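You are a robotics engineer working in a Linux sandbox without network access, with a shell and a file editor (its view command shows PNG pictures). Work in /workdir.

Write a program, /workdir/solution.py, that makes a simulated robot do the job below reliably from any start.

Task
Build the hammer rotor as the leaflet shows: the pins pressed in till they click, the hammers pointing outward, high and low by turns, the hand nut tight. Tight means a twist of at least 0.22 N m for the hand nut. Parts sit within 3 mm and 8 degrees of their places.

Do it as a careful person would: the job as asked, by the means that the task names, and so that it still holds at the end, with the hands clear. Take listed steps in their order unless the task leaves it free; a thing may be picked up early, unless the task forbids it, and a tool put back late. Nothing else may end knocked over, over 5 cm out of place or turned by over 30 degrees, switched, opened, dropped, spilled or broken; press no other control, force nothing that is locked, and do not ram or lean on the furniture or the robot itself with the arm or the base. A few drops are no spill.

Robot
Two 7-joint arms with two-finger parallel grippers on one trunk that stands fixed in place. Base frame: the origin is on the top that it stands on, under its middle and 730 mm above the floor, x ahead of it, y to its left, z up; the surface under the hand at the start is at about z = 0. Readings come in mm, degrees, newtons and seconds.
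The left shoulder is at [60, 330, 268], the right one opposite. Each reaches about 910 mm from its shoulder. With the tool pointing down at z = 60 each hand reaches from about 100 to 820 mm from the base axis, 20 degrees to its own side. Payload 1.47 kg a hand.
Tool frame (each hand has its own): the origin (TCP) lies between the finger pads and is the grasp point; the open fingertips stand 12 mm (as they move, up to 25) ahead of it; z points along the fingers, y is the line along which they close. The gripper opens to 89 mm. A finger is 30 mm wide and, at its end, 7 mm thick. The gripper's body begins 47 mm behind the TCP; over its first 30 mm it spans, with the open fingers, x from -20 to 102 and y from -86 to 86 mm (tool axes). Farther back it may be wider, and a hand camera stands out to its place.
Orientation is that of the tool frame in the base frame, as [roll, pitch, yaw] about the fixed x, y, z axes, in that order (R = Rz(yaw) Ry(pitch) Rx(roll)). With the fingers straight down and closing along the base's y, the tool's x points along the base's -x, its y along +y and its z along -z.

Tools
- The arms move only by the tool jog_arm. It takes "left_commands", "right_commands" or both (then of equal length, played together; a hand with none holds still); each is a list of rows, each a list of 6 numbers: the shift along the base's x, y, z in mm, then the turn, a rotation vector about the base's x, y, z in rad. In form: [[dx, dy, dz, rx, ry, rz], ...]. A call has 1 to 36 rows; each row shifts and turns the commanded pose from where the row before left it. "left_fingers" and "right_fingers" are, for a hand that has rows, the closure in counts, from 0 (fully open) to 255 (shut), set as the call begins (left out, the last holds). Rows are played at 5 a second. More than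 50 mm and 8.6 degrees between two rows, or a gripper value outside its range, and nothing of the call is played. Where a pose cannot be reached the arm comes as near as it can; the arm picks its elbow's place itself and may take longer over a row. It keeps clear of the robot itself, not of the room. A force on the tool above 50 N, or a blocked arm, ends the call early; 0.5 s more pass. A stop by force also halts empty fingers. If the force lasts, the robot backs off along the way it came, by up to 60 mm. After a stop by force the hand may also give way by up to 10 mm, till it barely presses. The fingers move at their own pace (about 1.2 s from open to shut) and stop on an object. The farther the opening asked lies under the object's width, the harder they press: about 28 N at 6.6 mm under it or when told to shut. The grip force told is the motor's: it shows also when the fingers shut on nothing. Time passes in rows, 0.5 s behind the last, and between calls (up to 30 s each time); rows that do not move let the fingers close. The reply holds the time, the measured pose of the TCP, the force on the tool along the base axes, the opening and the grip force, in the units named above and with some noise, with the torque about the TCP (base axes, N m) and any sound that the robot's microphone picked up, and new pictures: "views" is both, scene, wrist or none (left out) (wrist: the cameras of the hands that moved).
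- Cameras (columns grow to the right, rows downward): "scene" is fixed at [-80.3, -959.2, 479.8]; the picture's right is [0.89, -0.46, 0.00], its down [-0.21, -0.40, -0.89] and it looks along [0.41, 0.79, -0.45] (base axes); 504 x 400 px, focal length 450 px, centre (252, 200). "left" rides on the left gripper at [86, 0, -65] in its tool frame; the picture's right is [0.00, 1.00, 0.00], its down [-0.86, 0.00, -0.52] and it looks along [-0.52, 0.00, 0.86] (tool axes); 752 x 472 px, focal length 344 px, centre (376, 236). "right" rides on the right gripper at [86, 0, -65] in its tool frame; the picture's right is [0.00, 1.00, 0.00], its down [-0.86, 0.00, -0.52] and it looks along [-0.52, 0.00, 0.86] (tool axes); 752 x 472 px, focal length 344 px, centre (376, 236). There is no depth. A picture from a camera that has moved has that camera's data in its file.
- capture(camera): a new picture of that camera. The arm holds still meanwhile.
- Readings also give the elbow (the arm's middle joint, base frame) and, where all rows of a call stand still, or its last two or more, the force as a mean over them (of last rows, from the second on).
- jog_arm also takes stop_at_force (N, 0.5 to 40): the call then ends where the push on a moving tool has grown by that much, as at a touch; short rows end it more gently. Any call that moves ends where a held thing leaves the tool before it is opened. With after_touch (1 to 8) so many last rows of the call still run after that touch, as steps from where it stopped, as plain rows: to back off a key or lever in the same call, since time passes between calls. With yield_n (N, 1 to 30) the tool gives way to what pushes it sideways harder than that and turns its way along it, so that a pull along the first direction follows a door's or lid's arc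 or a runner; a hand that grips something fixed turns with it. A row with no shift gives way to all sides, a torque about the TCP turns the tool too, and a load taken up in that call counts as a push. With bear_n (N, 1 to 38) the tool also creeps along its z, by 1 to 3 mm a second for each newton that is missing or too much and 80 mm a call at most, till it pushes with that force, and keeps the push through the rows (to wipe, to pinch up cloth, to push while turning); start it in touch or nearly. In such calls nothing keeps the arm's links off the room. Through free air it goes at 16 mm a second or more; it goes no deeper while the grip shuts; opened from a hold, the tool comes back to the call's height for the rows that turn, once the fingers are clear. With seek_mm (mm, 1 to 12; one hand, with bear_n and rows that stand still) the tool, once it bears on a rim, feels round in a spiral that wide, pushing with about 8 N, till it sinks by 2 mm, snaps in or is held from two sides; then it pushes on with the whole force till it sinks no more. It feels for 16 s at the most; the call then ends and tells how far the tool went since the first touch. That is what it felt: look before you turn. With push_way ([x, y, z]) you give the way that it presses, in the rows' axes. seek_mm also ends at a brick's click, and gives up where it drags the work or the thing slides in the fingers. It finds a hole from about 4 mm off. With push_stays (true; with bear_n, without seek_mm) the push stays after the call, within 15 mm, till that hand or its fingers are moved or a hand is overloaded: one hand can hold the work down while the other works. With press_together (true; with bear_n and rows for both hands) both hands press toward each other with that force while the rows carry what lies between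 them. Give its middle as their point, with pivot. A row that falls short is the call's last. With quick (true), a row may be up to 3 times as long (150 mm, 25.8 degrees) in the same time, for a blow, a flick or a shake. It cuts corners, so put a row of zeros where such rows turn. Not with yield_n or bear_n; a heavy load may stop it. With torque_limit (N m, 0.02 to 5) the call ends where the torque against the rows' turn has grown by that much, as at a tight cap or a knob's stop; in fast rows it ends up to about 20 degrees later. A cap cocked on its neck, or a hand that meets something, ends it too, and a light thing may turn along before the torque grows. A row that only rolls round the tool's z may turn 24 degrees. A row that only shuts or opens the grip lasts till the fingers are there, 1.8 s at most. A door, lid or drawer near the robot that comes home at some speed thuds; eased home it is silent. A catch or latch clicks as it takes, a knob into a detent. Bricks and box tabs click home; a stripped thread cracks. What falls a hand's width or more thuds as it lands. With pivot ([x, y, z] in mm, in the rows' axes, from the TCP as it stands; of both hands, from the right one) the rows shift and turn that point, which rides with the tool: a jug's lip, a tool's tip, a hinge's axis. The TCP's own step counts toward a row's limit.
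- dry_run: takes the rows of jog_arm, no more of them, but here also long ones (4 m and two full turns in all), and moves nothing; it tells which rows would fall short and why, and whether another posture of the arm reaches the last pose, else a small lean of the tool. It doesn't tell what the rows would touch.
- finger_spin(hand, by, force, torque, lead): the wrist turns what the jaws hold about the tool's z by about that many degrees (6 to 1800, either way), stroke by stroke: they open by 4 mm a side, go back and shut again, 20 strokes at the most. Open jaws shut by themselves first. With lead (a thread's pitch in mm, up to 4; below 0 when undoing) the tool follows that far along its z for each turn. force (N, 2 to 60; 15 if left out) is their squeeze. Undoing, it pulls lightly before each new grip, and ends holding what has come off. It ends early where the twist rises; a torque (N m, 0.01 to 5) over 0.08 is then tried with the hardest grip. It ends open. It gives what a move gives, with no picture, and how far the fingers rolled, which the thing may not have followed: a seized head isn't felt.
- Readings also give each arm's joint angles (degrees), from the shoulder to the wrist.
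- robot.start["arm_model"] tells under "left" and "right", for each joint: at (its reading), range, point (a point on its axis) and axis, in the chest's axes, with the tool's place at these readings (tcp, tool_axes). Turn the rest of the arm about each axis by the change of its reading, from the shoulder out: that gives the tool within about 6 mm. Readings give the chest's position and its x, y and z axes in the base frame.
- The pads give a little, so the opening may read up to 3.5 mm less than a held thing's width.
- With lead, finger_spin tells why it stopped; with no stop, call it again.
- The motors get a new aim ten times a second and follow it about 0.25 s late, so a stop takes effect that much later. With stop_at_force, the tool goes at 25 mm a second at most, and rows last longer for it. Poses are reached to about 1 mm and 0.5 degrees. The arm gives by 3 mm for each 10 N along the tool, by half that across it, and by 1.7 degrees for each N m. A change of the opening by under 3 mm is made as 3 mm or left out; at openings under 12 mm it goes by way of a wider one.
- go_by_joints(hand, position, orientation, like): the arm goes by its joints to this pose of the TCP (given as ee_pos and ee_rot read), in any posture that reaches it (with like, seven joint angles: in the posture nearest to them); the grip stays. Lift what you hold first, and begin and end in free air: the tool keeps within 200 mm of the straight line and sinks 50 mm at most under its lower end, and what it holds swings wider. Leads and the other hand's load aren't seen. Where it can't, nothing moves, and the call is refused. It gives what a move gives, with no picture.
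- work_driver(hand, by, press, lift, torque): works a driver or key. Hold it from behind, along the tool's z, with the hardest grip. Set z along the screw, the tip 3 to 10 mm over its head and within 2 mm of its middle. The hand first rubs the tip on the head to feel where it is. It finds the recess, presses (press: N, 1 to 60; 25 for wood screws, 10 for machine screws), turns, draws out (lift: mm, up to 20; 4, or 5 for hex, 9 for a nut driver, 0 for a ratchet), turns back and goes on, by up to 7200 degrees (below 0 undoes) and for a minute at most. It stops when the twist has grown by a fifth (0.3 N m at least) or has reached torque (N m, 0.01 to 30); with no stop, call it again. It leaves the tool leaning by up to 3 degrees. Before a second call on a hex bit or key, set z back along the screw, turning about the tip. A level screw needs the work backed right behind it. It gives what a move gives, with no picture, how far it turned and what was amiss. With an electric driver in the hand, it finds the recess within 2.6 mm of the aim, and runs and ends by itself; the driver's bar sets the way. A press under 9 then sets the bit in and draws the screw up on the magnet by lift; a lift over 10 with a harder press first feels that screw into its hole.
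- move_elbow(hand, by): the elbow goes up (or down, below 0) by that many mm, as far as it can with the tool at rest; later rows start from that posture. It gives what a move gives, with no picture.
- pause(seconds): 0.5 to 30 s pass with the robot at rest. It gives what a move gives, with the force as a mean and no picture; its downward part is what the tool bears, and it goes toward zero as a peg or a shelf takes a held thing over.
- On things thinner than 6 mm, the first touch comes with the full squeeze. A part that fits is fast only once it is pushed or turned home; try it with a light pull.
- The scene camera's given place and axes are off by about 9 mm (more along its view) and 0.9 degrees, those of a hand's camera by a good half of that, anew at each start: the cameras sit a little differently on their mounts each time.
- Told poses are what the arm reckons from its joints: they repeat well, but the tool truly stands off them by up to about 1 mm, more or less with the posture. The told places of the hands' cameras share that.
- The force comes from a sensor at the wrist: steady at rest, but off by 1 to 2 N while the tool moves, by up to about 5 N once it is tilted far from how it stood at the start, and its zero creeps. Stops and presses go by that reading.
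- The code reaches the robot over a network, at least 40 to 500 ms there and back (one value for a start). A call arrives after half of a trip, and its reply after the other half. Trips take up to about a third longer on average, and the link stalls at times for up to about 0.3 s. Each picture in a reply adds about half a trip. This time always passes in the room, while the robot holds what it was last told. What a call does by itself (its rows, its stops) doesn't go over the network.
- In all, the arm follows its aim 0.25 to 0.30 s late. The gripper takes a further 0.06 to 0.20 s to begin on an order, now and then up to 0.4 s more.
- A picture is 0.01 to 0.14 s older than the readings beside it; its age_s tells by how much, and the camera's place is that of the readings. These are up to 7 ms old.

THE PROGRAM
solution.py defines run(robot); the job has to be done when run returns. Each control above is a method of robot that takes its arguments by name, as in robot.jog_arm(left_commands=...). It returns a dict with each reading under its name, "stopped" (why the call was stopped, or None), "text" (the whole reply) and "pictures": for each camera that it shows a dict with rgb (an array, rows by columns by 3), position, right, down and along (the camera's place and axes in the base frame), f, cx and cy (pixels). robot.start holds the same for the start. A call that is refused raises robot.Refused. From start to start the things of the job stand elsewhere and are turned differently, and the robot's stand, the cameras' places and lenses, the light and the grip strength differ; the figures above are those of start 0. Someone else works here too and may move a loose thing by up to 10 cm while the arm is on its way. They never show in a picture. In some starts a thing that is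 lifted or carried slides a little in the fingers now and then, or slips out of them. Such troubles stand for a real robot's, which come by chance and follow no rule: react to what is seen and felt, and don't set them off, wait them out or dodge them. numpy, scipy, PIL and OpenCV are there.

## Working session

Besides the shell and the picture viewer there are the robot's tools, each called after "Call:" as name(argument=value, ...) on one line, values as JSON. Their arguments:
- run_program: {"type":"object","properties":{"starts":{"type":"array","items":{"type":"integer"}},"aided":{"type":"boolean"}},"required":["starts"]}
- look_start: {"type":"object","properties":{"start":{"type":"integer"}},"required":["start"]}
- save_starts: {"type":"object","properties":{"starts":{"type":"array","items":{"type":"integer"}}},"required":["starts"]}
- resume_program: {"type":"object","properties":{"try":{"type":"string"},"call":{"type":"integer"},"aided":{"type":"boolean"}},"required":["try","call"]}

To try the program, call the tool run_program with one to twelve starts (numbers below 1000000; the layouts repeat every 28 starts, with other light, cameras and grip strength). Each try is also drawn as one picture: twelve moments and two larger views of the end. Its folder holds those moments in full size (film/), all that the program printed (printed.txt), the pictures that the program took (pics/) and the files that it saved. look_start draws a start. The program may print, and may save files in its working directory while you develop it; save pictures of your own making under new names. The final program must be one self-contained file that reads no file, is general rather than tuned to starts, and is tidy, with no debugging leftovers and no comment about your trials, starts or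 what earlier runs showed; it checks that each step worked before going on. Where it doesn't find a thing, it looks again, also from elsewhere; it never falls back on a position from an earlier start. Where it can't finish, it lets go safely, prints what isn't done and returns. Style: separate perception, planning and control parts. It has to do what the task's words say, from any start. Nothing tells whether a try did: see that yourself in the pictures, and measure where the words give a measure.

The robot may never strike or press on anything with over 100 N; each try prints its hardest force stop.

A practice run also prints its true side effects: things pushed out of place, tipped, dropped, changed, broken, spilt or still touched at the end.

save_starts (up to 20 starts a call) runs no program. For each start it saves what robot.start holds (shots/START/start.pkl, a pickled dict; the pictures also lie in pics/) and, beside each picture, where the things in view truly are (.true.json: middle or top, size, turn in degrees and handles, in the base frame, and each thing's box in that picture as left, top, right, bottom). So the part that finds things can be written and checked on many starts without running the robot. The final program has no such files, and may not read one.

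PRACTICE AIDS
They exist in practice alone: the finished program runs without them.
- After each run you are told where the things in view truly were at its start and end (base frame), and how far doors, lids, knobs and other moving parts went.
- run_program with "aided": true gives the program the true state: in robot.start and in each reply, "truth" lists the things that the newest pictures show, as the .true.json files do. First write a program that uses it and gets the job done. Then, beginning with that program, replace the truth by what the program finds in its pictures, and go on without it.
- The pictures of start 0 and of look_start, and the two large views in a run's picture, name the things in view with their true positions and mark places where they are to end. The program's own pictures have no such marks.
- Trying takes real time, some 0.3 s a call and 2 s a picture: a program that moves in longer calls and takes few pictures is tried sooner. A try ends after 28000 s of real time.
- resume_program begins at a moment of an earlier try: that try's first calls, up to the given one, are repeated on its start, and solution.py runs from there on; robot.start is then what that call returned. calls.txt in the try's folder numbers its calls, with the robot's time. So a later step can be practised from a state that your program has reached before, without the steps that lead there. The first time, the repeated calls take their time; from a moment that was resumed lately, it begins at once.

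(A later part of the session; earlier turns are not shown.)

```bash
cd /workdir && cat src/30_planning*
```

```text
# ======================================================================================
# Planning: what stands where, the order of work, reach, grasps and routes
# ======================================================================================

PIN_FOOT = 6.0
NUT_TRAVEL = 9.0
NUT_PITCH = 1.5

# What parts lie on, and the fingertips may come close to; widened, since heights are known better than places.
FLOORS = {shape: Shape("floor", [solid.widened(2) for solid in shape.solids])
          for shape in (BOARD, RAILS, PEDESTAL, FLANGE)}


@dataclass(eq=False)
class Seat:
    """A place on the rotor for one part, in the hub's frame."""
    shape: Shape
    pose: Pose
    label: str


def leaflet_steps():
    """The seats of each step of the leaflet; hammers lie high and low by turns."""
    def on_pin(k, shape, foot, label, outward=0.0):
        x, y, _ = (PIN_CIRCLE + outward) * level(90 * k)
        return Seat(shape, upright(x, y, foot - shape.bottom, 90 * k), f"{label} {k + 1}")

    steps = [[], [], [], []]
    for k in range(4):
        lower, upper = (SHORT, LONG) if k % 2 else (LONG, SHORT)
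        shelf = FLANGE_TOP + 2 * lower.top
        steps[0].append(on_pin(k, PIN, PIN_FOOT, "pin"))
        steps[1].append(on_pin(k, lower, FLANGE_TOP, "lower spacer"))
        steps[2].append(on_pin(k, HAMMER, shelf, "hammer", HAMMER_HOLE))
        steps[3].append(on_pin(k, upper, shelf + 2 * HAMMER.top, "upper spacer"))
    foot = BOSS_TOP
    for shape in (DISC, WASHER, NUT):
        steps.append([Seat(shape, upright(0, 0, foot - shape.bottom), shape.name)])
        foot += 2 * shape.top
    return [sorted(step, key=lambda seat: seat.pose.p[2]) for step in steps]


def swung(seat, angle, sag=0.0):
    """Pose of a hammer that has swung about its pin, and sagged over the rim of its spacer."""
    return (seat.pose @ upright(-HAMMER_HOLE, 0, 0, angle) @ Pose(np.array([8.0, 0, -4]), about_y(sag))
            @ upright(HAMMER_HOLE - 8, 0, 4))


class World:
    """What is known to stand on the table."""

    def __init__(self, shoulders):
        self.body = [Thing(TRUNK, upright(0, 0, 0))] + [Thing(ARM_FOOT, upright(x, y, 0)) for x, y, _ in shoulders]
        self.fixtures = list(self.body)
        self.parts = []
        self.mounted = {}
        self.rotor = None
        self.table = None
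        self.doubts = []
        self.failed_grasps = []

    def things(self, but=()):
        return [thing for thing in (*self.fixtures, *self.parts, self.rotor) if thing and thing not in but]

    def floors(self):
        return [Thing(FLOORS[thing.shape], thing.pose)
                for thing in self.fixtures + [Thing(FLANGE, self.rotor.pose)] if thing.shape in FLOORS]

    def obstacles(self, but=()):
        """Everything but the floors."""
        members = [Thing(SPINDLE if member.shape is HUB else member.shape, self.rotor.pose @ member.pose)
                   for member in self.rotor.shape.members]
        return [thing for thing in self.things([self.rotor, *but]) if thing.shape not in FLOORS] + members

    def loose(self, shape):
        return [part for part in self.parts if part.shape is shape]

    def floor_gap(self, thing):
        return min(thing.surface()[:, 2].min(), gap(thing, self.floors()))

    def missing(self, shape):
        return PART_COUNTS[shape] - len(self.loose(shape)) - sum(seat.shape is shape for seat in self.mounted)

    def askew(self, limit=5.0):
        """The seats of the hammers that point off outward by more than the limit."""
        return [seat for seat, pose in self.mounted.items() if seat.shape is HAMMER and abs(wrap(pose.yaw - seat.pose.yaw)) > limit]

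    def has_failed(self, hand, tool):
        """Whether a grasp much like this one was refused or went wrong."""
        return any(other is hand and length(pose.p - tool.p) < 15 and np.sum(pose.R * tool.R) > 1 + 2 * math.cos(0.3)
                   for other, pose in self.failed_grasps)

    def rotor_shape(self, but=None):
        return Group("rotor", [Thing(HUB, upright(0, 0, 0))]
                     + [Thing(seat.shape, pose) for seat, pose in self.mounted.items() if seat is not but])

    def mount(self, seat, pose):
        self.mounted[seat] = pose
        self.rotor.shape = self.rotor_shape()


class Kinematics:
    """Model of one arm, for postures with the elbow up."""

    def __init__(self, model, chest):
        self.zero, self.limits = np.radians(model["at"]), np.array(model["range"], float)
        self.points, self.axes = chest.out(model["point"]), np.array([unit(chest.R @ axis) for axis in model["axis"]])
        self.tool = chest @ Pose(np.array(model["tcp"]), np.array(model["tool_axes"]).T)
        self.shoulder = self.points[0]

    def chain(self, angles):
        """The tool's pose and each joint's place and axis at joint angles in rad."""
        link, points, axes = upright(0, 0, 0), [], []
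        for point, axis, angle in zip(self.points, self.axes, angles - self.zero):
            points.append(link.out(point))
            axes.append(link.R @ axis)
            R = turn(axis * angle)
            link = link @ Pose(point - R @ point, R)
        return link @ self.tool, np.array(points), np.array(axes)

    def elbow(self, tool):
        return self.chain(np.radians(self.solve(tool)[0]))[1][3]

    def bearing(self, point):
        return heading(point - self.shoulder)

    def radius(self, point):
        return length((point - self.shoulder)[:2])

    def solve(self, tool):
        """Joint angles for a tool pose, and whether they reach it."""
        side, bearing = np.sign(self.axes[0, 2]), self.bearing(tool.out([0, 0, -240]))
        angles = np.radians([side * bearing, -5, 0, 120, 0, 65, side * wrap(bearing - tool.yaw)])
        for _ in range(25):
            pose, points, axes = self.chain(angles)
            miss = np.concatenate([(tool.p - pose.p) / 300, cv2.Rodrigues(tool.R @ pose.R.T)[0].ravel()])
            if np.abs(miss).max() < 2e-3:
                break
            slopes = np.vstack([np.cross(axes, pose.p - points).T / 300, axes.T]) * [1, 1, 0, 1, 1, 1, 1]
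            step = slopes.T @ np.linalg.solve(slopes @ slopes.T + 1e-3 * np.eye(6), miss)
            angles += step * min(1.0, 0.5 / np.abs(step).max())
        angles = np.degrees(angles)
        angles[6] = wrap(angles[6])
        return angles, np.abs(miss).max() < 2e-3

    def posture(self, tool, fixtures=()):
        """Joint angles for a tool pose, or None if they come near a limit or the forearm near a fixture."""
        angles, reached = self.solve(tool)
        margins = np.array([10, 5, 0, 2, 10, 10, 14])
        if (not reached or angles[3] < 33 or abs(angles[4]) > 100 or angles[5] < 12
                or np.any(angles < self.limits[:, 0] + margins) or np.any(angles > self.limits[:, 1] - margins)):
            return None
        points = self.chain(np.radians(angles))[1]
        links = np.vstack([np.linspace(points[3], points[4], 8), tool.out([[0, 0, -250], [0, 0, -200]])])
        clear = [links[:, 2].min()] + [thing.distance(links).min() for thing in fixtures if thing.shape is LEAFLET]
        return angles if min(clear) > 85 else None

    def roll_between(self, start, goal):
        """Swing of the tool's axis, and the roll about it that keeps the last joint off its ends."""
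        lean = swing(start.R[:, 2], goal.R[:, 2])
        roll = heading(((turn(lean) @ start.R).T @ goal.R)[:, 0])
        change = self.solve(goal)[0] - self.solve(start)[0]
        wanted = np.sign(self.axes[6] @ self.tool.R[:, 2]) * (change[6] - change[0])
        return lean, wanted + wrap(roll - wanted)


def line(start, goal, step=40.0):
    """Poses on the straight way from start to goal, one for each row."""
    twist = np.concatenate([goal.p - start.p, rotvec_of(goal.R @ start.R.T)])
    count = max(1, math.ceil(length(twist[:3]) / step), math.ceil(length(twist[3:]) / 0.1))
    return [start.twisted(twist * k / count) for k in range(1, count + 1)]


def sweep(kinematics, start, goal, round_shoulder):
    """Poses from start to goal, straight or on an arc round the shoulder, rolling the way the wrist allows."""
    lean, roll = kinematics.roll_between(start, goal)
    ends = np.array([[kinematics.radius(pose.p), kinematics.bearing(pose.p), pose.p[2]] for pose in (start, goal)])
    way = length(goal.p - start.p) + round_shoulder * 0.3 * ends[:, 0].max() * math.radians(np.ptp(ends[:, 1]))
    count = max(1, math.ceil(way / 42), math.ceil(math.hypot(roll, math.degrees(length(lean))) / 8.2))
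    poses = []
    for share in np.arange(1, count + 1) / count:
        radius, bearing, z = ends[0] + share * (ends[1] - ends[0])
        place = (np.append((kinematics.shoulder + radius * level(bearing))[:2], z) if round_shoulder
                 else start.p + share * (goal.p - start.p))
        poses.append(Pose(place, turn(lean * share) @ start.R @ about_z(roll * share)))
    return poses


def hand_shape(opening, load=None):
    gripper = gripper_shape(round(opening))
    return Group("hand", [Thing(gripper, upright(0, 0, 0)), load]) if load else gripper


def overhead(hand, tool):
    """The height of the TCP at which the hand and its load pass over every loose thing, wherever it stands."""
    return SHAFT_TOP + 14 - (hand.surface @ tool.R[2]).min()


def route(world, kinematics, start, goal, hand):
    """A free way for a hand shape: up as far as needed, across, and down. None if there is none."""
    things = world.things()
    room = min(12.0, *(gap(Thing(hand, pose), things) - 1 for pose in (start, goal)))
    low = max(overhead(hand, pose) for pose in (start, goal))
    for height, round_shoulder in itertools.product([low] + [z for z in (210, 270, 330, 380) if z > low], (False, True)):
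        first, last = (pose.at_height(max(pose.p[2], height)) for pose in (start, goal))
        across = sweep(kinematics, first, last, round_shoulder)
        poses = (line(start, first) if height > start.p[2] + 1 else []) + across
        poses += line(last, goal, 25)
        fine = (pose for a, b in zip([start] + poses, poses) for pose in line(a, b, 22))
        if (all(gap(Thing(hand, pose), things, 15) >= room for pose in fine)
                and all(kinematics.posture(pose, world.fixtures) is not None for pose in across[::-2])):
            return poses
    return None


def side_up(shape, pose):
    """The same resting pose with the part's z upward, where both its faces are alike."""
    flip = pose.R[2, 2] < 0 and shape not in (PIN, DISC, NUT)
    return Pose(pose.p, pose.R @ about_x(180)) if flip else pose


# Width of each part between the pads, and how far below its top the fingertips reach.
GRIPS = {PIN: (10, 28), LONG: (19.5, 17), SHORT: (19.5, 8), HAMMER: (22, 6.5),
         DISC: (35.5, 12), WASHER: (34, 4), NUT: (40, 11)}
FLOOR_ROOM = 1.2
HOVER = 70.0


@dataclass(eq=False)
class Grasp:
    """A tool pose on a part; inhand is the part's pose in the tool frame."""
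    tool: Pose
    inhand: Pose
    width: float
    cost: float = 0.0
    opening: float = 0.0

    @property
    def hover(self):
        return self.tool @ upright(0, 0, -HOVER)


def straight_grasps(part):
    """Grasps from the part's upper face, from which it can go straight onto the rotor."""
    shape, pose = part.shape, side_up(part.shape, part.pose)
    if pose.R[2, 2] < math.cos(math.radians(50)):
        return
    width, depth = GRIPS[shape]
    if shape is HAMMER:
        choices = [(pose @ upright(0, 0, 0, end), -9, lean, yaw)
                   for end in (0, 180) for lean in (0, 13, 24) for yaw in (0, 180)]
    elif pose.tilt > 12:
        uphill = pose @ upright(0, 0, 0, heading(pose.R[2]))
        choices = [(uphill, shift, 0, yaw) for shift in (0, 4, 7) for yaw in (0, 180)]
    else:
        choices = [(pose @ upright(0, 0, 0, yaw), shift, 0, 0) for yaw in range(0, 360, 15) for shift in (0, -8, 8)]
    for (frame, shift, lean, yaw), lift in itertools.product(choices, (0, 1.3)):
        tips = Pose(np.array([shift, 0, shape.top - depth + lift]), about_y(lean) @ about_z(yaw) @ FINGERS_DOWN)
        tool = frame @ tips @ upright(0, 0, -fingertip(width))
        inhand = tool.inverse() @ (frame if shape is HAMMER else pose)
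        yield Grasp(tool, inhand, width, 3 * lift + lean / 3 + 0.8 * abs(shift))


def closing_lines(shape, pose):
    """Yields the level lines along which a part can be pinched: direction, width and points of contact."""
    axis, solid = pose.R[:, 2], shape.solids[0]
    if shape is HAMMER:
        for k in range(3):
            if abs(pose.R[2, k]) < 0.3:
                spans = [[0] if j == k else np.linspace(-1, 1, 7) * min(solid.high[j], 8) for j in range(3)]
                yield from ((side * pose.R[:, k], 2 * solid.high[k], list(itertools.product(*spans))) for side in (1, -1))
        return
    spine = np.linspace(solid.z0, solid.z1, 41)[:, None] * UP
    if pose.tilt < 5:
        yield from ((level(yaw), GRIPS[shape][0], spine) for yaw in range(0, 360, 15))
        return
    yield from ((side * unit(np.cross(axis, UP)), GRIPS[shape][0], spine) for side in (1, -1))
    if pose.tilt > 80:
        yield from ((side * level(heading(axis)), 2 * shape.top, circle(0.7 * solid.radius, 16)[0]) for side in (1, -1))


def leaning_grasps(world, part):
    """Grasps with the tool leaning about the line of closing, as deep as the floor allows."""
    shape, pose = part.shape, side_up(part.shape, part.pose)
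    floors = [thing for thing in world.floors() if thing.distance(pose.p) < 70]
    for closing, width, contacts in closing_lines(shape, pose):
        contacts, tip = pose.out(contacts), fingertip(width)
        sideways = unit(np.cross(closing, UP))
        plumb = np.column_stack([-sideways, closing, np.cross(closing, sideways)])
        tips = np.array(list(itertools.product(np.linspace(-PAD_HALF_WIDTH, PAD_HALF_WIDTH, 13),
                                               np.array([-1, 1]) * (width / 2 + 5), [tip, tip - 6])))
        for lean in range(-55, 56, 5):
            R, grasps = plumb @ about_y(lean), []
            for shift in (-20, 0, 20) if shape is PIN else range(-12, 13, 3):
                lag = PAD_HALF_WIDTH * np.sign(R[2, 0]) * R[:, 0] * (shape is PIN and pose.tilt > 45 and abs(lean) > 15)
                tool = Pose(contacts.mean(0) + shift * sideways + lag - tip * R[:, 2], R)
                sinks = np.arange(8, -12, -0.5) if shape is not DISC else np.array([5.5 - 15.5 * abs(R[2, 0])])
                trials = tool.out(tips) - sinks[:, None, None] * UP
                room = np.min([trials[..., 2]] + [floor.distance(trials) for floor in floors], axis=(0, 2))
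                tool = tool.raised(-sinks[np.argmax(room > FLOOR_ROOM)])
                x, _, z = tool.into(contacts).T
                held = np.clip(np.minimum(PAD_HALF_WIDTH - np.abs(x), tip - z) / 3, 0, 1).mean()
                held *= 11 if shape is PIN and width < PIN.top else 1
                if held > 0.3 and room.max() > FLOOR_ROOM:
                    cost = 25 * (1 - min(held, 0.8)) + (lean / 20) ** 2 + abs(shift) / 50
                    grasps.append(Grasp(tool, tool.inverse() @ pose, width, cost))
            yield from dict.fromkeys(grasps[:1] + sorted(grasps, key=lambda grasp: grasp.cost)[:1] + grasps[-1:])


def fit_fingers(world, part, grasp):
    """The grasp with the opening that leaves most room, and dearer if that is little; None if too little."""
    if world.floor_gap(Thing(hand_shape(grasp.width), grasp.tool)) < FLOOR_ROOM - 0.5:
        return None
    obstacles, options = world.obstacles([part]), []
    for play in (8.0, 4.0):
        hand = hand_shape(min(grasp.width + 2 * play, WIDEST))
        room = min(gap(Thing(hand, grasp.tool @ upright(0, 0, -back)), obstacles, 12) for back in (0, 25, HOVER))
        room *= world.floor_gap(Thing(hand, grasp.tool)) > FLOOR_ROOM - 0.5
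        options.append((min(room, 1.5 * play), play))
        if room > 6:
            break
    room, play = max(options)
    return replace(grasp, cost=grasp.cost + 12 - room, opening=min(grasp.width + 2 * play, WIDEST)) if room > 2 else None


def with_room(world, part, options):
    """Yields the (cost, hand, grasp, ...) options that the fingers fit, cheapest first, without their cost."""
    fitted = []
    for cost, hand, grasp, *rest in sorted(options, key=lambda option: option[0]) + [(math.inf, None, None)]:
        fitted.sort(key=lambda option: option[0])
        while fitted and fitted[0][0] <= cost:
            yield fitted.pop(0)[1:]
        if grasp and not world.has_failed(hand, grasp.tool) and (roomy := fit_fingers(world, part, grasp)):
            fitted.append((cost + roomy.cost - grasp.cost, hand, roomy, *rest))


def entry_height(seat):
    """How far above its seat a part first meets the rotor."""
    tip = {PIN: FLANGE_TOP, DISC: SHAFT_TOP, WASHER: SHAFT_TOP, NUT: SHAFT_TOP}.get(seat.shape, PIN_FOOT + 2 * PIN.top)
    return tip - (seat.pose.p[2] + seat.shape.bottom)


def tool_at_seat(world, seat, spin, inhand):
    return world.rotor.pose @ seat.pose @ upright(0, 0, 0, spin) @ inhand.inverse()


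def over_seat(tool, seat):
    """The tool pose from which the seat is looked at, with the part above the top of the rotor."""
    return tool.raised(SHAFT_TOP + 16 - (seat.pose.p[2] + seat.shape.bottom))


def choose_spin(world, kinematics, seat, inhand, wrist):
    """The turn of a held part about its axis that suits the hand best at the seat; None if none does."""
    hand, options = hand_shape(GRIPS[seat.shape][0] + 10), []
    for spin in range(0, 360, {HAMMER: 360, DISC: 90}.get(seat.shape, 10)):
        tool = tool_at_seat(world, seat, spin, inhand)
        if (angles := kinematics.posture(tool, world.fixtures)) is not None:
            outward = world.rotor.pose.R @ (seat.pose.p * [1, 1, 0]) / PIN_CIRCLE
            cost = abs(angles[6] - wrist) / 100 + max(abs(angles[6]) - 125, 0) / 8 - 2 * outward @ tool.R[:, 0]
            options.append((cost, spin, tool))
    best = (math.inf, None)
    for cost, spin, tool in sorted(options, key=lambda option: option[0]):
        if cost >= best[0]:
            break
        room = gap(Thing(hand, tool.raised(3)), world.things(), 4) * (lowest(hand, tool) > 10)
        cost += 4 - room
        if room > 2 and cost < best[0] and kinematics.posture(over_seat(tool, seat), world.fixtures) is not None:
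            best = (cost, spin)
    return best[1]


def reachable(world, kinematics, grasp):
    """Whether the arm can come in to the grasp and lift off from it."""
    return all(kinematics.posture(pose, world.fixtures) is not None
               for pose in (grasp.tool, grasp.hover, grasp.tool.raised(40)))


def plan_fetch(world, hands, part, seat):
    """Yields (hand, grasp), best first, with which the part can be taken straight to its seat."""
    options, grasps = [], straight_grasps(part)
    if part.shape is PIN and part.pose.tilt > 45:
        grasps = [grasp for grasp in leaning_grasps(world, part)
                  if grasp.inhand.R[2, 2] < -0.6 and grasp.inhand.into([0, 0, fingertip(grasp.width)])[2] > -15]
    for hand, grasp in itertools.product(hands, grasps):
        if (angles := hand.kinematics.posture(grasp.tool, world.fixtures)) is not None:
            reach = max(hand.kinematics.radius(thing.pose.p) for thing in (part, world.rotor))
            strain = abs(angles[6]) / 90 + max(abs(angles[6]) - 110, 0) / 5 + max(reach - 500, 0) / 15 + 3 * hand.parked
            options.append((grasp.cost + strain, hand, grasp, angles[6]))
    refused = dict.fromkeys(hands, 0)
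    for hand, grasp, wrist in with_room(world, part, options):
        if refused[hand] < 6 and not world.has_failed(hand, grasp.tool) and reachable(world, hand.kinematics, grasp):
            if choose_spin(world, hand.kinematics, seat, grasp.inhand, wrist) is not None:
                yield hand, grasp
            else:
                refused[hand] += 1


# How far from upright a part may be let go and still come to rest on its face.
TIPPING = {SHORT: 40, HAMMER: 25, WASHER: 40, NUT: 30, DISC: 5, LONG: 0, PIN: 0}


def best_release(shape, inhand, width):
    """How to set a held part down: cost, the tool's lean, the part's height, and whether it ends upright."""
    fingers, options = finger_shape(width).surface, []
    exact = math.degrees(math.atan2(inhand.R[0, 2], -inhand.R[2, 2]))
    for lean in (*range(-55, 56, 5), wrap(exact, 180)):
        R = FINGERS_DOWN @ about_y(lean)
        pose = side_up(shape, Pose(np.zeros(3), R @ inhand.R))
        stands = pose.R[2, 2] > 0 and pose.tilt < TIPPING[shape] + 1.5
        if abs(lean) <= 56 and (stands or pose.tilt > 86):
            foot = -pose.out(shape.surface)[:, 2].min()
            fall = max(0.0, 0.8 - ((fingers - inhand.p) @ R[2]).min() - foot)
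            if fall < (3.0 if TIPPING[shape] or not stands else 0.8):
                options.append((2 * fall + pose.tilt / 10 * stands + (lean / 25) ** 2, lean, foot + fall, stands))
    return min(options, key=lambda option: option[0] + 100 * (not option[3]), default=None)


def free_spots(world, kinematics, shape, near, but=()):
    """Places with room to set a part down and to take it up again, the handiest first."""
    if shape is PIN:
        for rack in (thing for thing in world.fixtures if thing.shape is SOCKETS):
            for point in rack.pose.out([(x, y, BOARD_TOP) for x, y in SOCKET_PLACES]):
                if all(part.distance(point + 20 * UP) > 8 for part in world.parts if part not in but):
                    yield point
        return
    points = np.append(kinematics.shoulder[:2], 0) + grid(560, 20)
    points = points[(points[:, 0] > 190) & (np.linalg.norm(points[:, :2] - kinematics.shoulder[:2], axis=1) > 270)]
    room = np.full(len(points), 90.0)
    for thing in world.things(but):
        if thing.shape is BOARD:
            beyond = (np.abs(thing.pose.into(points)[:, :2]) - BOARD.solids[0].high[:2]).max(1)
            points[beyond < 0, 2] = BOARD_TOP
            room = np.minimum(room, np.abs(beyond) + 15)
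        else:
            room = np.minimum(room, thing.distance(points * [1, 1, 0] + 14 * UP) - 40 * (thing is world.rotor))
    cost = np.linalg.norm(points - near, axis=1) + 0.5 * np.linalg.norm(points - world.rotor.pose.p, axis=1) - 6 * room
    taken = []
    for k in np.argsort(cost):
        point = points[k]
        if (room[k] > shape.extent + 28 and all(length(point - other) > 45 for other in taken)
                and (point[2] > 0 or world.table.is_bare(point, shape.extent + 15))):
            taken.append(point)
            yield point


def plan_set_down(world, kinematics, load, width, start, but=()):
    """Yields tool poses at which a held part rests on a free spot."""
    if not (release := best_release(load.shape, load.pose, width)):
        return
    _, lean, height, stands = release
    hand, wrist = hand_shape(width + 16), kinematics.solve(start)[0][6]
    spots = free_spots(world, kinematics, load.shape if stands or load.shape is not PIN else HAMMER, start.p, but)
    for spot in itertools.islice(spots, 8):
        options = []
        for yaw in range(0, 360, 15):
            R = about_z(yaw) @ FINGERS_DOWN @ about_y(lean)
            tool = Pose(spot + height * UP - R @ load.pose.p, R)
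            if (angles := kinematics.posture(tool, world.fixtures)) is not None:
                options.append((abs(angles[4]) / 20 + abs(angles[5] - 80) / 25 + abs(angles[6] - wrist) / 90
                                + max(abs(angles[6]) - 120, 0) / 10, tool))
        for _, tool in sorted(options, key=lambda option: option[0]):
            ways = (tool, tool.raised(40), tool @ upright(0, 0, -40))
            if (all(gap(Thing(hand, pose), world.obstacles(but), 10) > 6 for pose in ways)
                    and world.floor_gap(Thing(hand, tool)) > 0 and reachable(world, kinematics, Grasp(tool, load.pose, width))):
                yield tool


def plan_restage(world, hands, part):
    """Yields (hand, grasp), best first, with which the part can be set down better than it lies."""
    options = []
    for grasp in leaning_grasps(world, part):
        if release := best_release(part.shape, grasp.inhand, grasp.width):
            for hand in hands:
                outward = level(hand.kinematics.bearing(part.pose.p))
                wrist = hand.kinematics.radius(grasp.tool.out([0, 0, -247]))
                strain = 6 * abs(np.cross(outward, grasp.tool.R[:, 2])[2]) + ((wrist - 450) / 150) ** 2
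                if 170 < wrist < 725:
                    options.append((grasp.cost + release[0] + 100 * (not release[3]) + strain, hand, grasp))
    for _, hand, grasp in sorted(options, key=lambda option: option[0]):
        if (not world.has_failed(hand, grasp.tool) and reachable(world, hand.kinematics, grasp)
                and (grasp := fit_fingers(world, part, grasp))):
            load = Thing(part.shape, grasp.inhand)
            if next(plan_set_down(world, hand.kinematics, load, grasp.width, grasp.tool, [part]), None):
                yield hand, grasp


def plan_swing(world, kinematics, seat):
    """Tool poses that take a hammer by its outer end and swing it outward; None if the arm cannot."""
    error, width = wrap(world.mounted[seat].yaw - seat.pose.yaw), GRIPS[HAMMER][0]
    others = world.things([world.rotor]) + [Thing(world.rotor_shape(but=seat), world.rotor.pose)]
    for place, lean, yaw in itertools.product((22, 34), (0, 15, -15, 28, -28), (180, 0)):
        hold = Pose(np.array([place, 0, -7]), about_y(lean) @ about_z(yaw) @ FINGERS_DOWN) @ upright(0, 0, -fingertip(width))
        arc = [world.rotor.pose @ swung(seat, angle) @ hold for angle in np.linspace(error, 0, int(abs(error) / 3) + 2)]
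        way = arc + [tool.raised(rise) for tool in (arc[0], arc[-1]) for rise in (20, 40, 60)]
        if all(kinematics.posture(tool, world.fixtures) is not None
               and gap(Thing(hand_shape(width + 14), tool), others, 4) > 2 for tool in way):
            return arc
    return None


def turned(tool, centre, angle):
    """The tool pose after a turn about the upright through centre."""
    return upright(*centre, angle) @ tool.shifted(-centre)


def free_turn(world, kinematics, tool, opening, centre, most):
    """How far, up to most, the tool can turn about the upright through centre."""
    def is_free(angle):
        hand = Thing(hand_shape(opening + 10), turned(tool, centre, angle))
        return (kinematics.posture(hand.pose, world.fixtures) is not None
                and gap(hand, world.things([world.rotor])) > 12 and gap(hand, [world.rotor]) > 1.5)

    return max(itertools.takewhile(is_free, np.linspace(0, most, abs(most) // 5 + 1)), key=abs, default=0.0)


def plan_stroke(world, kinematics, nut):
    """The tool pose on the nut at which the longest free clockwise stroke begins, and that stroke's angle."""
    width, depth = GRIPS[NUT]
    place, middle = nut.p + (NUT.top - depth + fingertip(width)) * UP, kinematics.bearing(nut.p) + 180
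    tools = [Pose(place, about_z(middle - angle) @ FINGERS_DOWN) for angle in range(-160, 161, 10)]

    def is_free(tool):
        return (kinematics.posture(tool, world.fixtures) is not None
                and gap(Thing(hand_shape(width + 10), tool), world.things([world.rotor])) > 15)

    run = max((list(run) for free, run in itertools.groupby(tools, is_free) if free), key=len, default=tools[:1])
    return run[0], 10 * (len(run) - 1)


def plan_views(world, kinematics, point, distance, count, slant=30, skew=0):
    """Up to count tool poses from which the hand camera sees a point, from sides as different as can be."""
    options, hand = [], hand_shape(WIDEST)
    for bearing in range(0, 360, 20):
        for extra, lean in ((0, 0), (0, 20), (15, 0), (20, -25)):
            camera = point + distance * about_z(bearing) @ about_y(slant + extra) @ UP
            R = about_z(bearing + 180 + skew) @ about_y(lean) @ FINGERS_DOWN
            tool = Pose(camera - R @ HAND_CAMERA, R)
            angles = kinematics.posture(tool, world.fixtures)
            if (angles is not None and abs(angles[6]) < 150 and gap(Thing(hand, tool), world.things(), 25) > 22
                    and not any(thing.hides([point + 10 * UP], camera)[0] for thing in world.fixtures)):
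                options.append((bearing, angles[6], extra + abs(lean), tool))
                break
    chosen = []
    while options and len(chosen) < count:
        best = max(options, key=lambda option: min([abs(wrap(option[0] - other[0])) for other in chosen] + [110])
                   - option[2] - abs(option[1]) / 10)
        chosen.append(best)
        options.remove(best)
    return [option[3] for option in sorted(chosen, key=lambda option: option[1])]


def survey_poses(kinematics, second_look):
    """Tool poses, high above everything, from which one hand sees its half of the table."""
    first = ((330, 590, 0, 22), (500, 520, 0, 22), (330, 330, 0, 22), (500, 260, 0, 22),
             (640, 190, 60, 0), (575, 135, 90, 22), (490, 60, 0, 22), (290, 90, 0, 22))
    second = ((280, 680, -20, 5), (440, 620, -40, 10), (580, 400, -70, 10), (390, 400, 0, 5),
              (430, 160, 80, 10), (540, 10, 130, 5), (330, 170, 10, 5), (270, 0, 30, 5))
    side = np.sign(kinematics.shoulder[1])
    for x, y, yaw, lean in second if second_look else first:
        R = about_z(180 + side * yaw) @ about_y(lean) @ FINGERS_DOWN
        yield Pose(np.array([x, side * y, 440.0]) - R @ HAND_CAMERA, R)


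def rest_pose(kinematics):
    bearing = 55 * np.sign(kinematics.shoulder[1])
    return Pose(kinematics.shoulder + 330 * level(bearing), about_z(bearing + 180) @ FINGERS_DOWN).at_height(370)
```

```bash
cd /workdir && cat src/40_control*
```

```text
# ======================================================================================
# Control: moving the hands, and the skills that work by touch
# ======================================================================================

TIGHT = 0.22
DEEPEST = 8.0


class Mishap(Exception):
    """A step did not go as meant; it may be tried again."""


class Hand:
    """One arm with its gripper and camera. aim is the commanded pose, pose the measured one."""

    def __init__(self, robot, side):
        self.robot, self.side = robot, side
        chest = Pose(np.array(robot.start["chest position"]), np.array(robot.start["chest axes"]).T)
        self.kinematics = Kinematics(robot.start["arm_model"][side], chest)
        self.mount = Mount()
        self.load, self.load_width = None, 0.0
        self.parked = self.heard_click = False
        self.read(robot.start)
        self.aim = self.pose

    def read(self, reply):
        self.pose = Pose(np.array(reply[f"{self.side}_ee_pos"], float),
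                         Rotation.from_euler("xyz", reply[f"{self.side}_ee_rot"], degrees=True).as_matrix())
        self.angles = np.array(reply[f"{self.side}_joint angles"])
        self.elbow = np.array(reply[f"{self.side}_elbow"])
        self.upward_force, self.twist = reply[f"{self.side}_force"][2], reply[f"{self.side}_torque"][2]
        self.opening = reply[f"{self.side}_grip_width"]
        self.grips = self.opening > 2 and reply[f"{self.side}_finger_force"] > 5
        self.stopped = reply["stopped"]
        self.heard_click |= any(sound in reply["text"].partition("heard:")[2] for sound in ("snap", "click"))
        if self.opening < 2:
            self.load = None

    def ask(self, control, **arguments):
        try:
            return getattr(self.robot, control)(**arguments)
        except self.robot.Refused as refusal:
            raise Mishap(f"the robot refused a move: {refusal}") from refusal

    def jog(self, rows, opening=None, **options):
        if opening is not None:
            options[f"{self.side}_fingers"] = round(255 * (1 - min(max(opening / WIDEST, 0), 1)))
        reply = self.ask("jog_arm", **{f"{self.side}_commands": rows}, **options)
        self.read(reply)
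        return reply

    def rows(self, poses):
        return [[*map(float, b.p - a.p), *map(float, rotvec_of(b.R @ a.R.T))] for a, b in zip([self.aim] + poses, poses)]

    def play(self, poses, opening=None, strained=False, **options):
        """Moves through the poses, one a row; returns whether it got to their end without a stop.

        A strained hand holds on to something that bends the arm, so that its reading tells nothing of its aim.
        """
        self.parked = False
        for first in range(0, len(poses), 36):
            batch = poses[first:first + 36]
            way = unit(batch[-1].p - self.aim.p)
            self.jog(self.rows(batch), opening, **options)
            self.aim = batch[-1]
            if self.stopped:
                on_line = self.aim.shifted(way * (way @ (self.pose.p - self.aim.p)))
                self.aim = self.pose if "the measured one" in self.stopped else on_line
            if "bear_n" in options:
                self.aim = self.pose if self.stopped else self.aim.at_height(self.pose.p[2])
            elif not strained and abs(self.upward_force) < 8:
                self.follow_reading(0.0 if self.stopped else 0.4)
            if self.stopped:
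                return False
        return True

    def follow_reading(self, trust):
        """Draws the reckoned aim toward the measured pose, wholly where the arm fell short of it."""
        miss = np.concatenate([self.pose.p - self.aim.p, rotvec_of(self.pose.R @ self.aim.R.T)])
        short = length(miss[:3]) > 3 or length(miss[3:]) > 0.03
        self.aim = self.aim.twisted(miss * (1.0 if short else trust))

    def can_play(self, poses, onward=()):
        """Asks the robot whether the arm can follow the poses, and go on to the onward ones."""
        sparse = poses[::-(len(poses) // (35 - len(onward)) + 1)][::-1] + list(onward)
        return "fall short" not in self.ask("dry_run", **{f"{self.side}_commands": self.rows(sparse)})["text"]

    def move(self, goal, step=25.0, **options):
        return self.play(line(self.aim, goal, step), **options)

    def feel_to(self, goal, force, speed=20.0):
        """Moves until the push has grown by that force; returns whether it touched something."""
        return not self.move(goal, max(speed / 5, length(goal.p - self.aim.p) / 35), stop_at_force=force)

    def above(self, tool):
        return self.pose.p[2] - tool.p[2]

    def set_opening(self, opening):
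        self.jog([[0.0] * 6], opening)

    def look(self):
        reply = self.jog([[0.0] * 6], views="wrist")
        return View(reply["pictures"][self.side], self.mount, self.pose, self.opening)

    def held(self):
        """The load in the base frame, as a list of one thing or none."""
        return [Thing(self.load.shape, self.pose @ self.load.pose)] if self.load else []

    def raise_elbow(self):
        """Brings the elbow back up where it has drifted to a side."""
        if (drift := self.kinematics.elbow(self.pose)[2] - self.elbow[2]) > 70:
            with suppress(Mishap):
                self.read(self.ask("move_elbow", hand=self.side, by=float(drift - 10)))

    def go_by_joints(self, goal):
        """Goes to a pose in free air, and into the posture that the plans assume."""
        self.read(self.ask("go_by_joints", hand=self.side, position=goal.p.tolist(),
                           orientation=Rotation.from_matrix(goal.R).as_euler("xyz", degrees=True).tolist(),
                           like=self.kinematics.solve(goal)[0].tolist()))
        self.aim = goal
        self.follow_reading(0.3)


class Crew:
    """Both hands. One works at a time, on planned routes, while the other rests out of its way."""

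    def __init__(self, robot):
        self.hands = [Hand(robot, side) for side in ("right", "left")]
        self.world = World([hand.kinematics.shoulder for hand in self.hands])

    def nearest_first(self, point):
        return sorted(self.hands, key=lambda hand: hand.kinematics.radius(point) + 80 * hand.parked)

    def unwind(self, hand):
        """Lifts the hand over everything and brings its arm into the resting posture."""
        rest = rest_pose(hand.kinematics)
        hand.move(hand.aim.at_height(rest.p[2]))
        with suppress(Mishap):
            hand.go_by_joints(rest)
            hand.parked = True

    def playable_route(self, hand, goal, opening, onward):
        shape = hand_shape(hand.opening if opening is None else opening, hand.load)
        poses = route(self.world, hand.kinematics, hand.aim, goal, shape)
        return poses if poses and hand.can_play(poses, onward) else None

    def travel(self, hand, goal, opening=None, onward=()):
        """Takes the hand to the goal; False if there is no way there, or on to the onward poses."""
        hand.raise_elbow()
        poses = self.playable_route(hand, goal, opening, onward)
        if poses is None and not hand.parked and not hand.load:
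            self.unwind(hand)
            poses = self.playable_route(hand, goal, opening, onward)
        if poses and (not hand.play(poses, opening) or length(hand.pose.p - goal.p) > 5):
            raise Mishap(f"the {hand.side} arm did not arrive: {hand.stopped or 'it fell short'}")
        return bool(poses)

    def park(self, hand):
        if not hand.parked and not self.travel(hand, rest_pose(hand.kinematics)):
            raise Mishap(f"the {hand.side} arm has no way to its resting place")
        hand.parked = True

    def go(self, hand, goal, opening=None, onward=()):
        """Like travel, once the other arm is out of the way."""
        for other in self.hands:
            if other is not hand:
                self.park(other)
        return self.travel(hand, goal, opening, onward)

    def look_from(self, hand, poses):
        """A view from each of the poses that the arm can get to."""
        return [hand.look() for pose in poses if self.go(hand, pose, None if hand.load else 0)]


def reach_in(hand, tool):
    """Feels its way to a tool pose with the fingers open."""
    if hand.feel_to(tool, 6):
        if length(hand.pose.p - tool.p) > 2.5:
            raise Mishap("the fingers met something on their way in")
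        hand.move(hand.aim.raised(FLOOR_ROOM))


def close_on(hand, width):
    """Closes the fingers on a thing of that width."""
    opening = hand.opening
    hand.set_opening(0)
    if not width - 3.5 < (found := hand.opening) < width + 2:
        hand.set_opening(opening)
        raise Mishap(f"the fingers closed to {found:.0f} mm instead of {width:.0f} mm")


def release(hand, back):
    """Opens the fingers a little and draws them back along the tool by so far."""
    hand.load = None
    hand.set_opening(max(hand.opening, hand.load_width) + 10)
    hand.move(hand.aim @ upright(0, 0, -back), 15)


def back_off(hand):
    """Lets go of anything but a load, and lifts the hand clear of the work."""
    if hand.grips and not hand.load:
        hand.set_opening(hand.opening + 10)
    if hand.pose.p[2] < (height := overhead(hand_shape(hand.opening, hand.load), hand.pose)):
        hand.feel_to(hand.aim.at_height(height), 15, 25)


def lower_onto(hand, tool, entry, enough):
    """Lowers the load past an entry so far above the tool pose; returns whether it came near enough."""
    if hand.feel_to(tool.raised(entry + 5), 6, 25) and hand.above(tool) > entry + 8:
        return False
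    for force in (7, 10):
        if hand.load and hand.above(tool) > min(enough, 2.5):
            hand.feel_to(tool.raised(-6), force, 12)
    if hand.load and hand.above(tool) > max(enough, entry - 4):
        hand.play([hand.aim] * 2, bear_n=8, seek_mm=4, push_way=[0, 0, -1])
        if hand.load and enough < hand.above(tool) < entry:
            hand.feel_to(hand.aim.at_height(tool.p[2] - 6), 9, 12)
    return -DEEPEST < hand.above(tool) < enough


def twist_in(hand, centre, ends, forces):
    """Bears on a pin with each force until it clicks; turning it to and fro keeps it from jamming."""
    turns = [0, 0, *ends, 0]
    angles = [0, 0] + [angle for a, b in zip(turns, turns[1:]) for angle in np.linspace(a, b, int(abs(b - a) / 5) + 2)[1:]]
    for force in forces:
        if not hand.heard_click:
            hand.play([turned(hand.aim, centre, angle) for angle in angles], bear_n=force, push_way=[0, 0, -1])


def screwed(tool, angle):
    """The tool pose after a clockwise turn that follows the nut's thread."""
    return tool @ upright(0, 0, NUT_PITCH * angle / 360, angle)


def turn_tight(hand, tool, idle_force, idle_twist):
    """Turns a nut that resists in small steps, bearing on it to keep the hub still; returns the twist withstood."""
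    twists, withstood, depth = [], 0.0, 0.0
    for angle in range(3, 49, 3):
        missing = 3 + angle / 8 - (hand.upward_force - idle_force)
        depth = min(depth + np.clip(missing / 4, -0.5, 1.0), 5.0)
        if not hand.play([tool @ upright(0, 0, depth, step) for step in (angle - 1.5, angle, angle, angle)], strained=True):
            break
        twists.append(hand.twist - idle_twist)
        if len(twists) >= 3:
            withstood = max(withstood, np.median(twists[-3:]))
            if withstood > 1.4 * TIGHT or (len(twists) > 4 and withstood < 0.35 * TIGHT):
                break
    return withstood


def screw_down(hand, stroke, travel):
    """Runs the nut between the open fingers down by up to so far, stroke by stroke; returns the twist withstood."""
    def rolls(tool, first, last):
        return [screwed(tool, angle) for angle in np.linspace(first, last, math.ceil(abs(last - first) / 22) + 1)]

    tool = hand.aim
    end, resists, twists = tool.p[2] - travel, False, [0.0]
    while True:
        idle = hand.upward_force, hand.twist
        close_on(hand, GRIPS[NUT][0])
        if resists:
            twist = turn_tight(hand, tool, *idle)
            angle, resists = wrap(tool.yaw - hand.aim.yaw), twist > 0.5 * TIGHT
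            twists += [twist] * int(resists)
        else:
            angle, wrist = stroke, hand.angles[6]
            if not hand.play(rolls(tool, 0, stroke), strained=True, torque_limit=0.5 * TIGHT):
                rolled = abs(hand.angles[6] - wrist)
                angle = rolled + wrap(tool.yaw - hand.pose.yaw - rolled)
            resists = bool(hand.stopped) or hand.twist - idle[1] > 0.5 * TIGHT
        hand.set_opening(GRIPS[NUT][0] + 10)
        tool = tool.raised(-NUT_PITCH * max(angle, 20) / 360)
        if max(twists) > 1.3 * TIGHT or len(twists) > 3 or tool.p[2] < end:
            return max(twists)
        if not hand.play([pose.at_height(tool.p[2]) for pose in rolls(tool, angle, 0)], strained=True):
            raise Mishap(f"the hand was stopped at the nut: {hand.stopped}")
```

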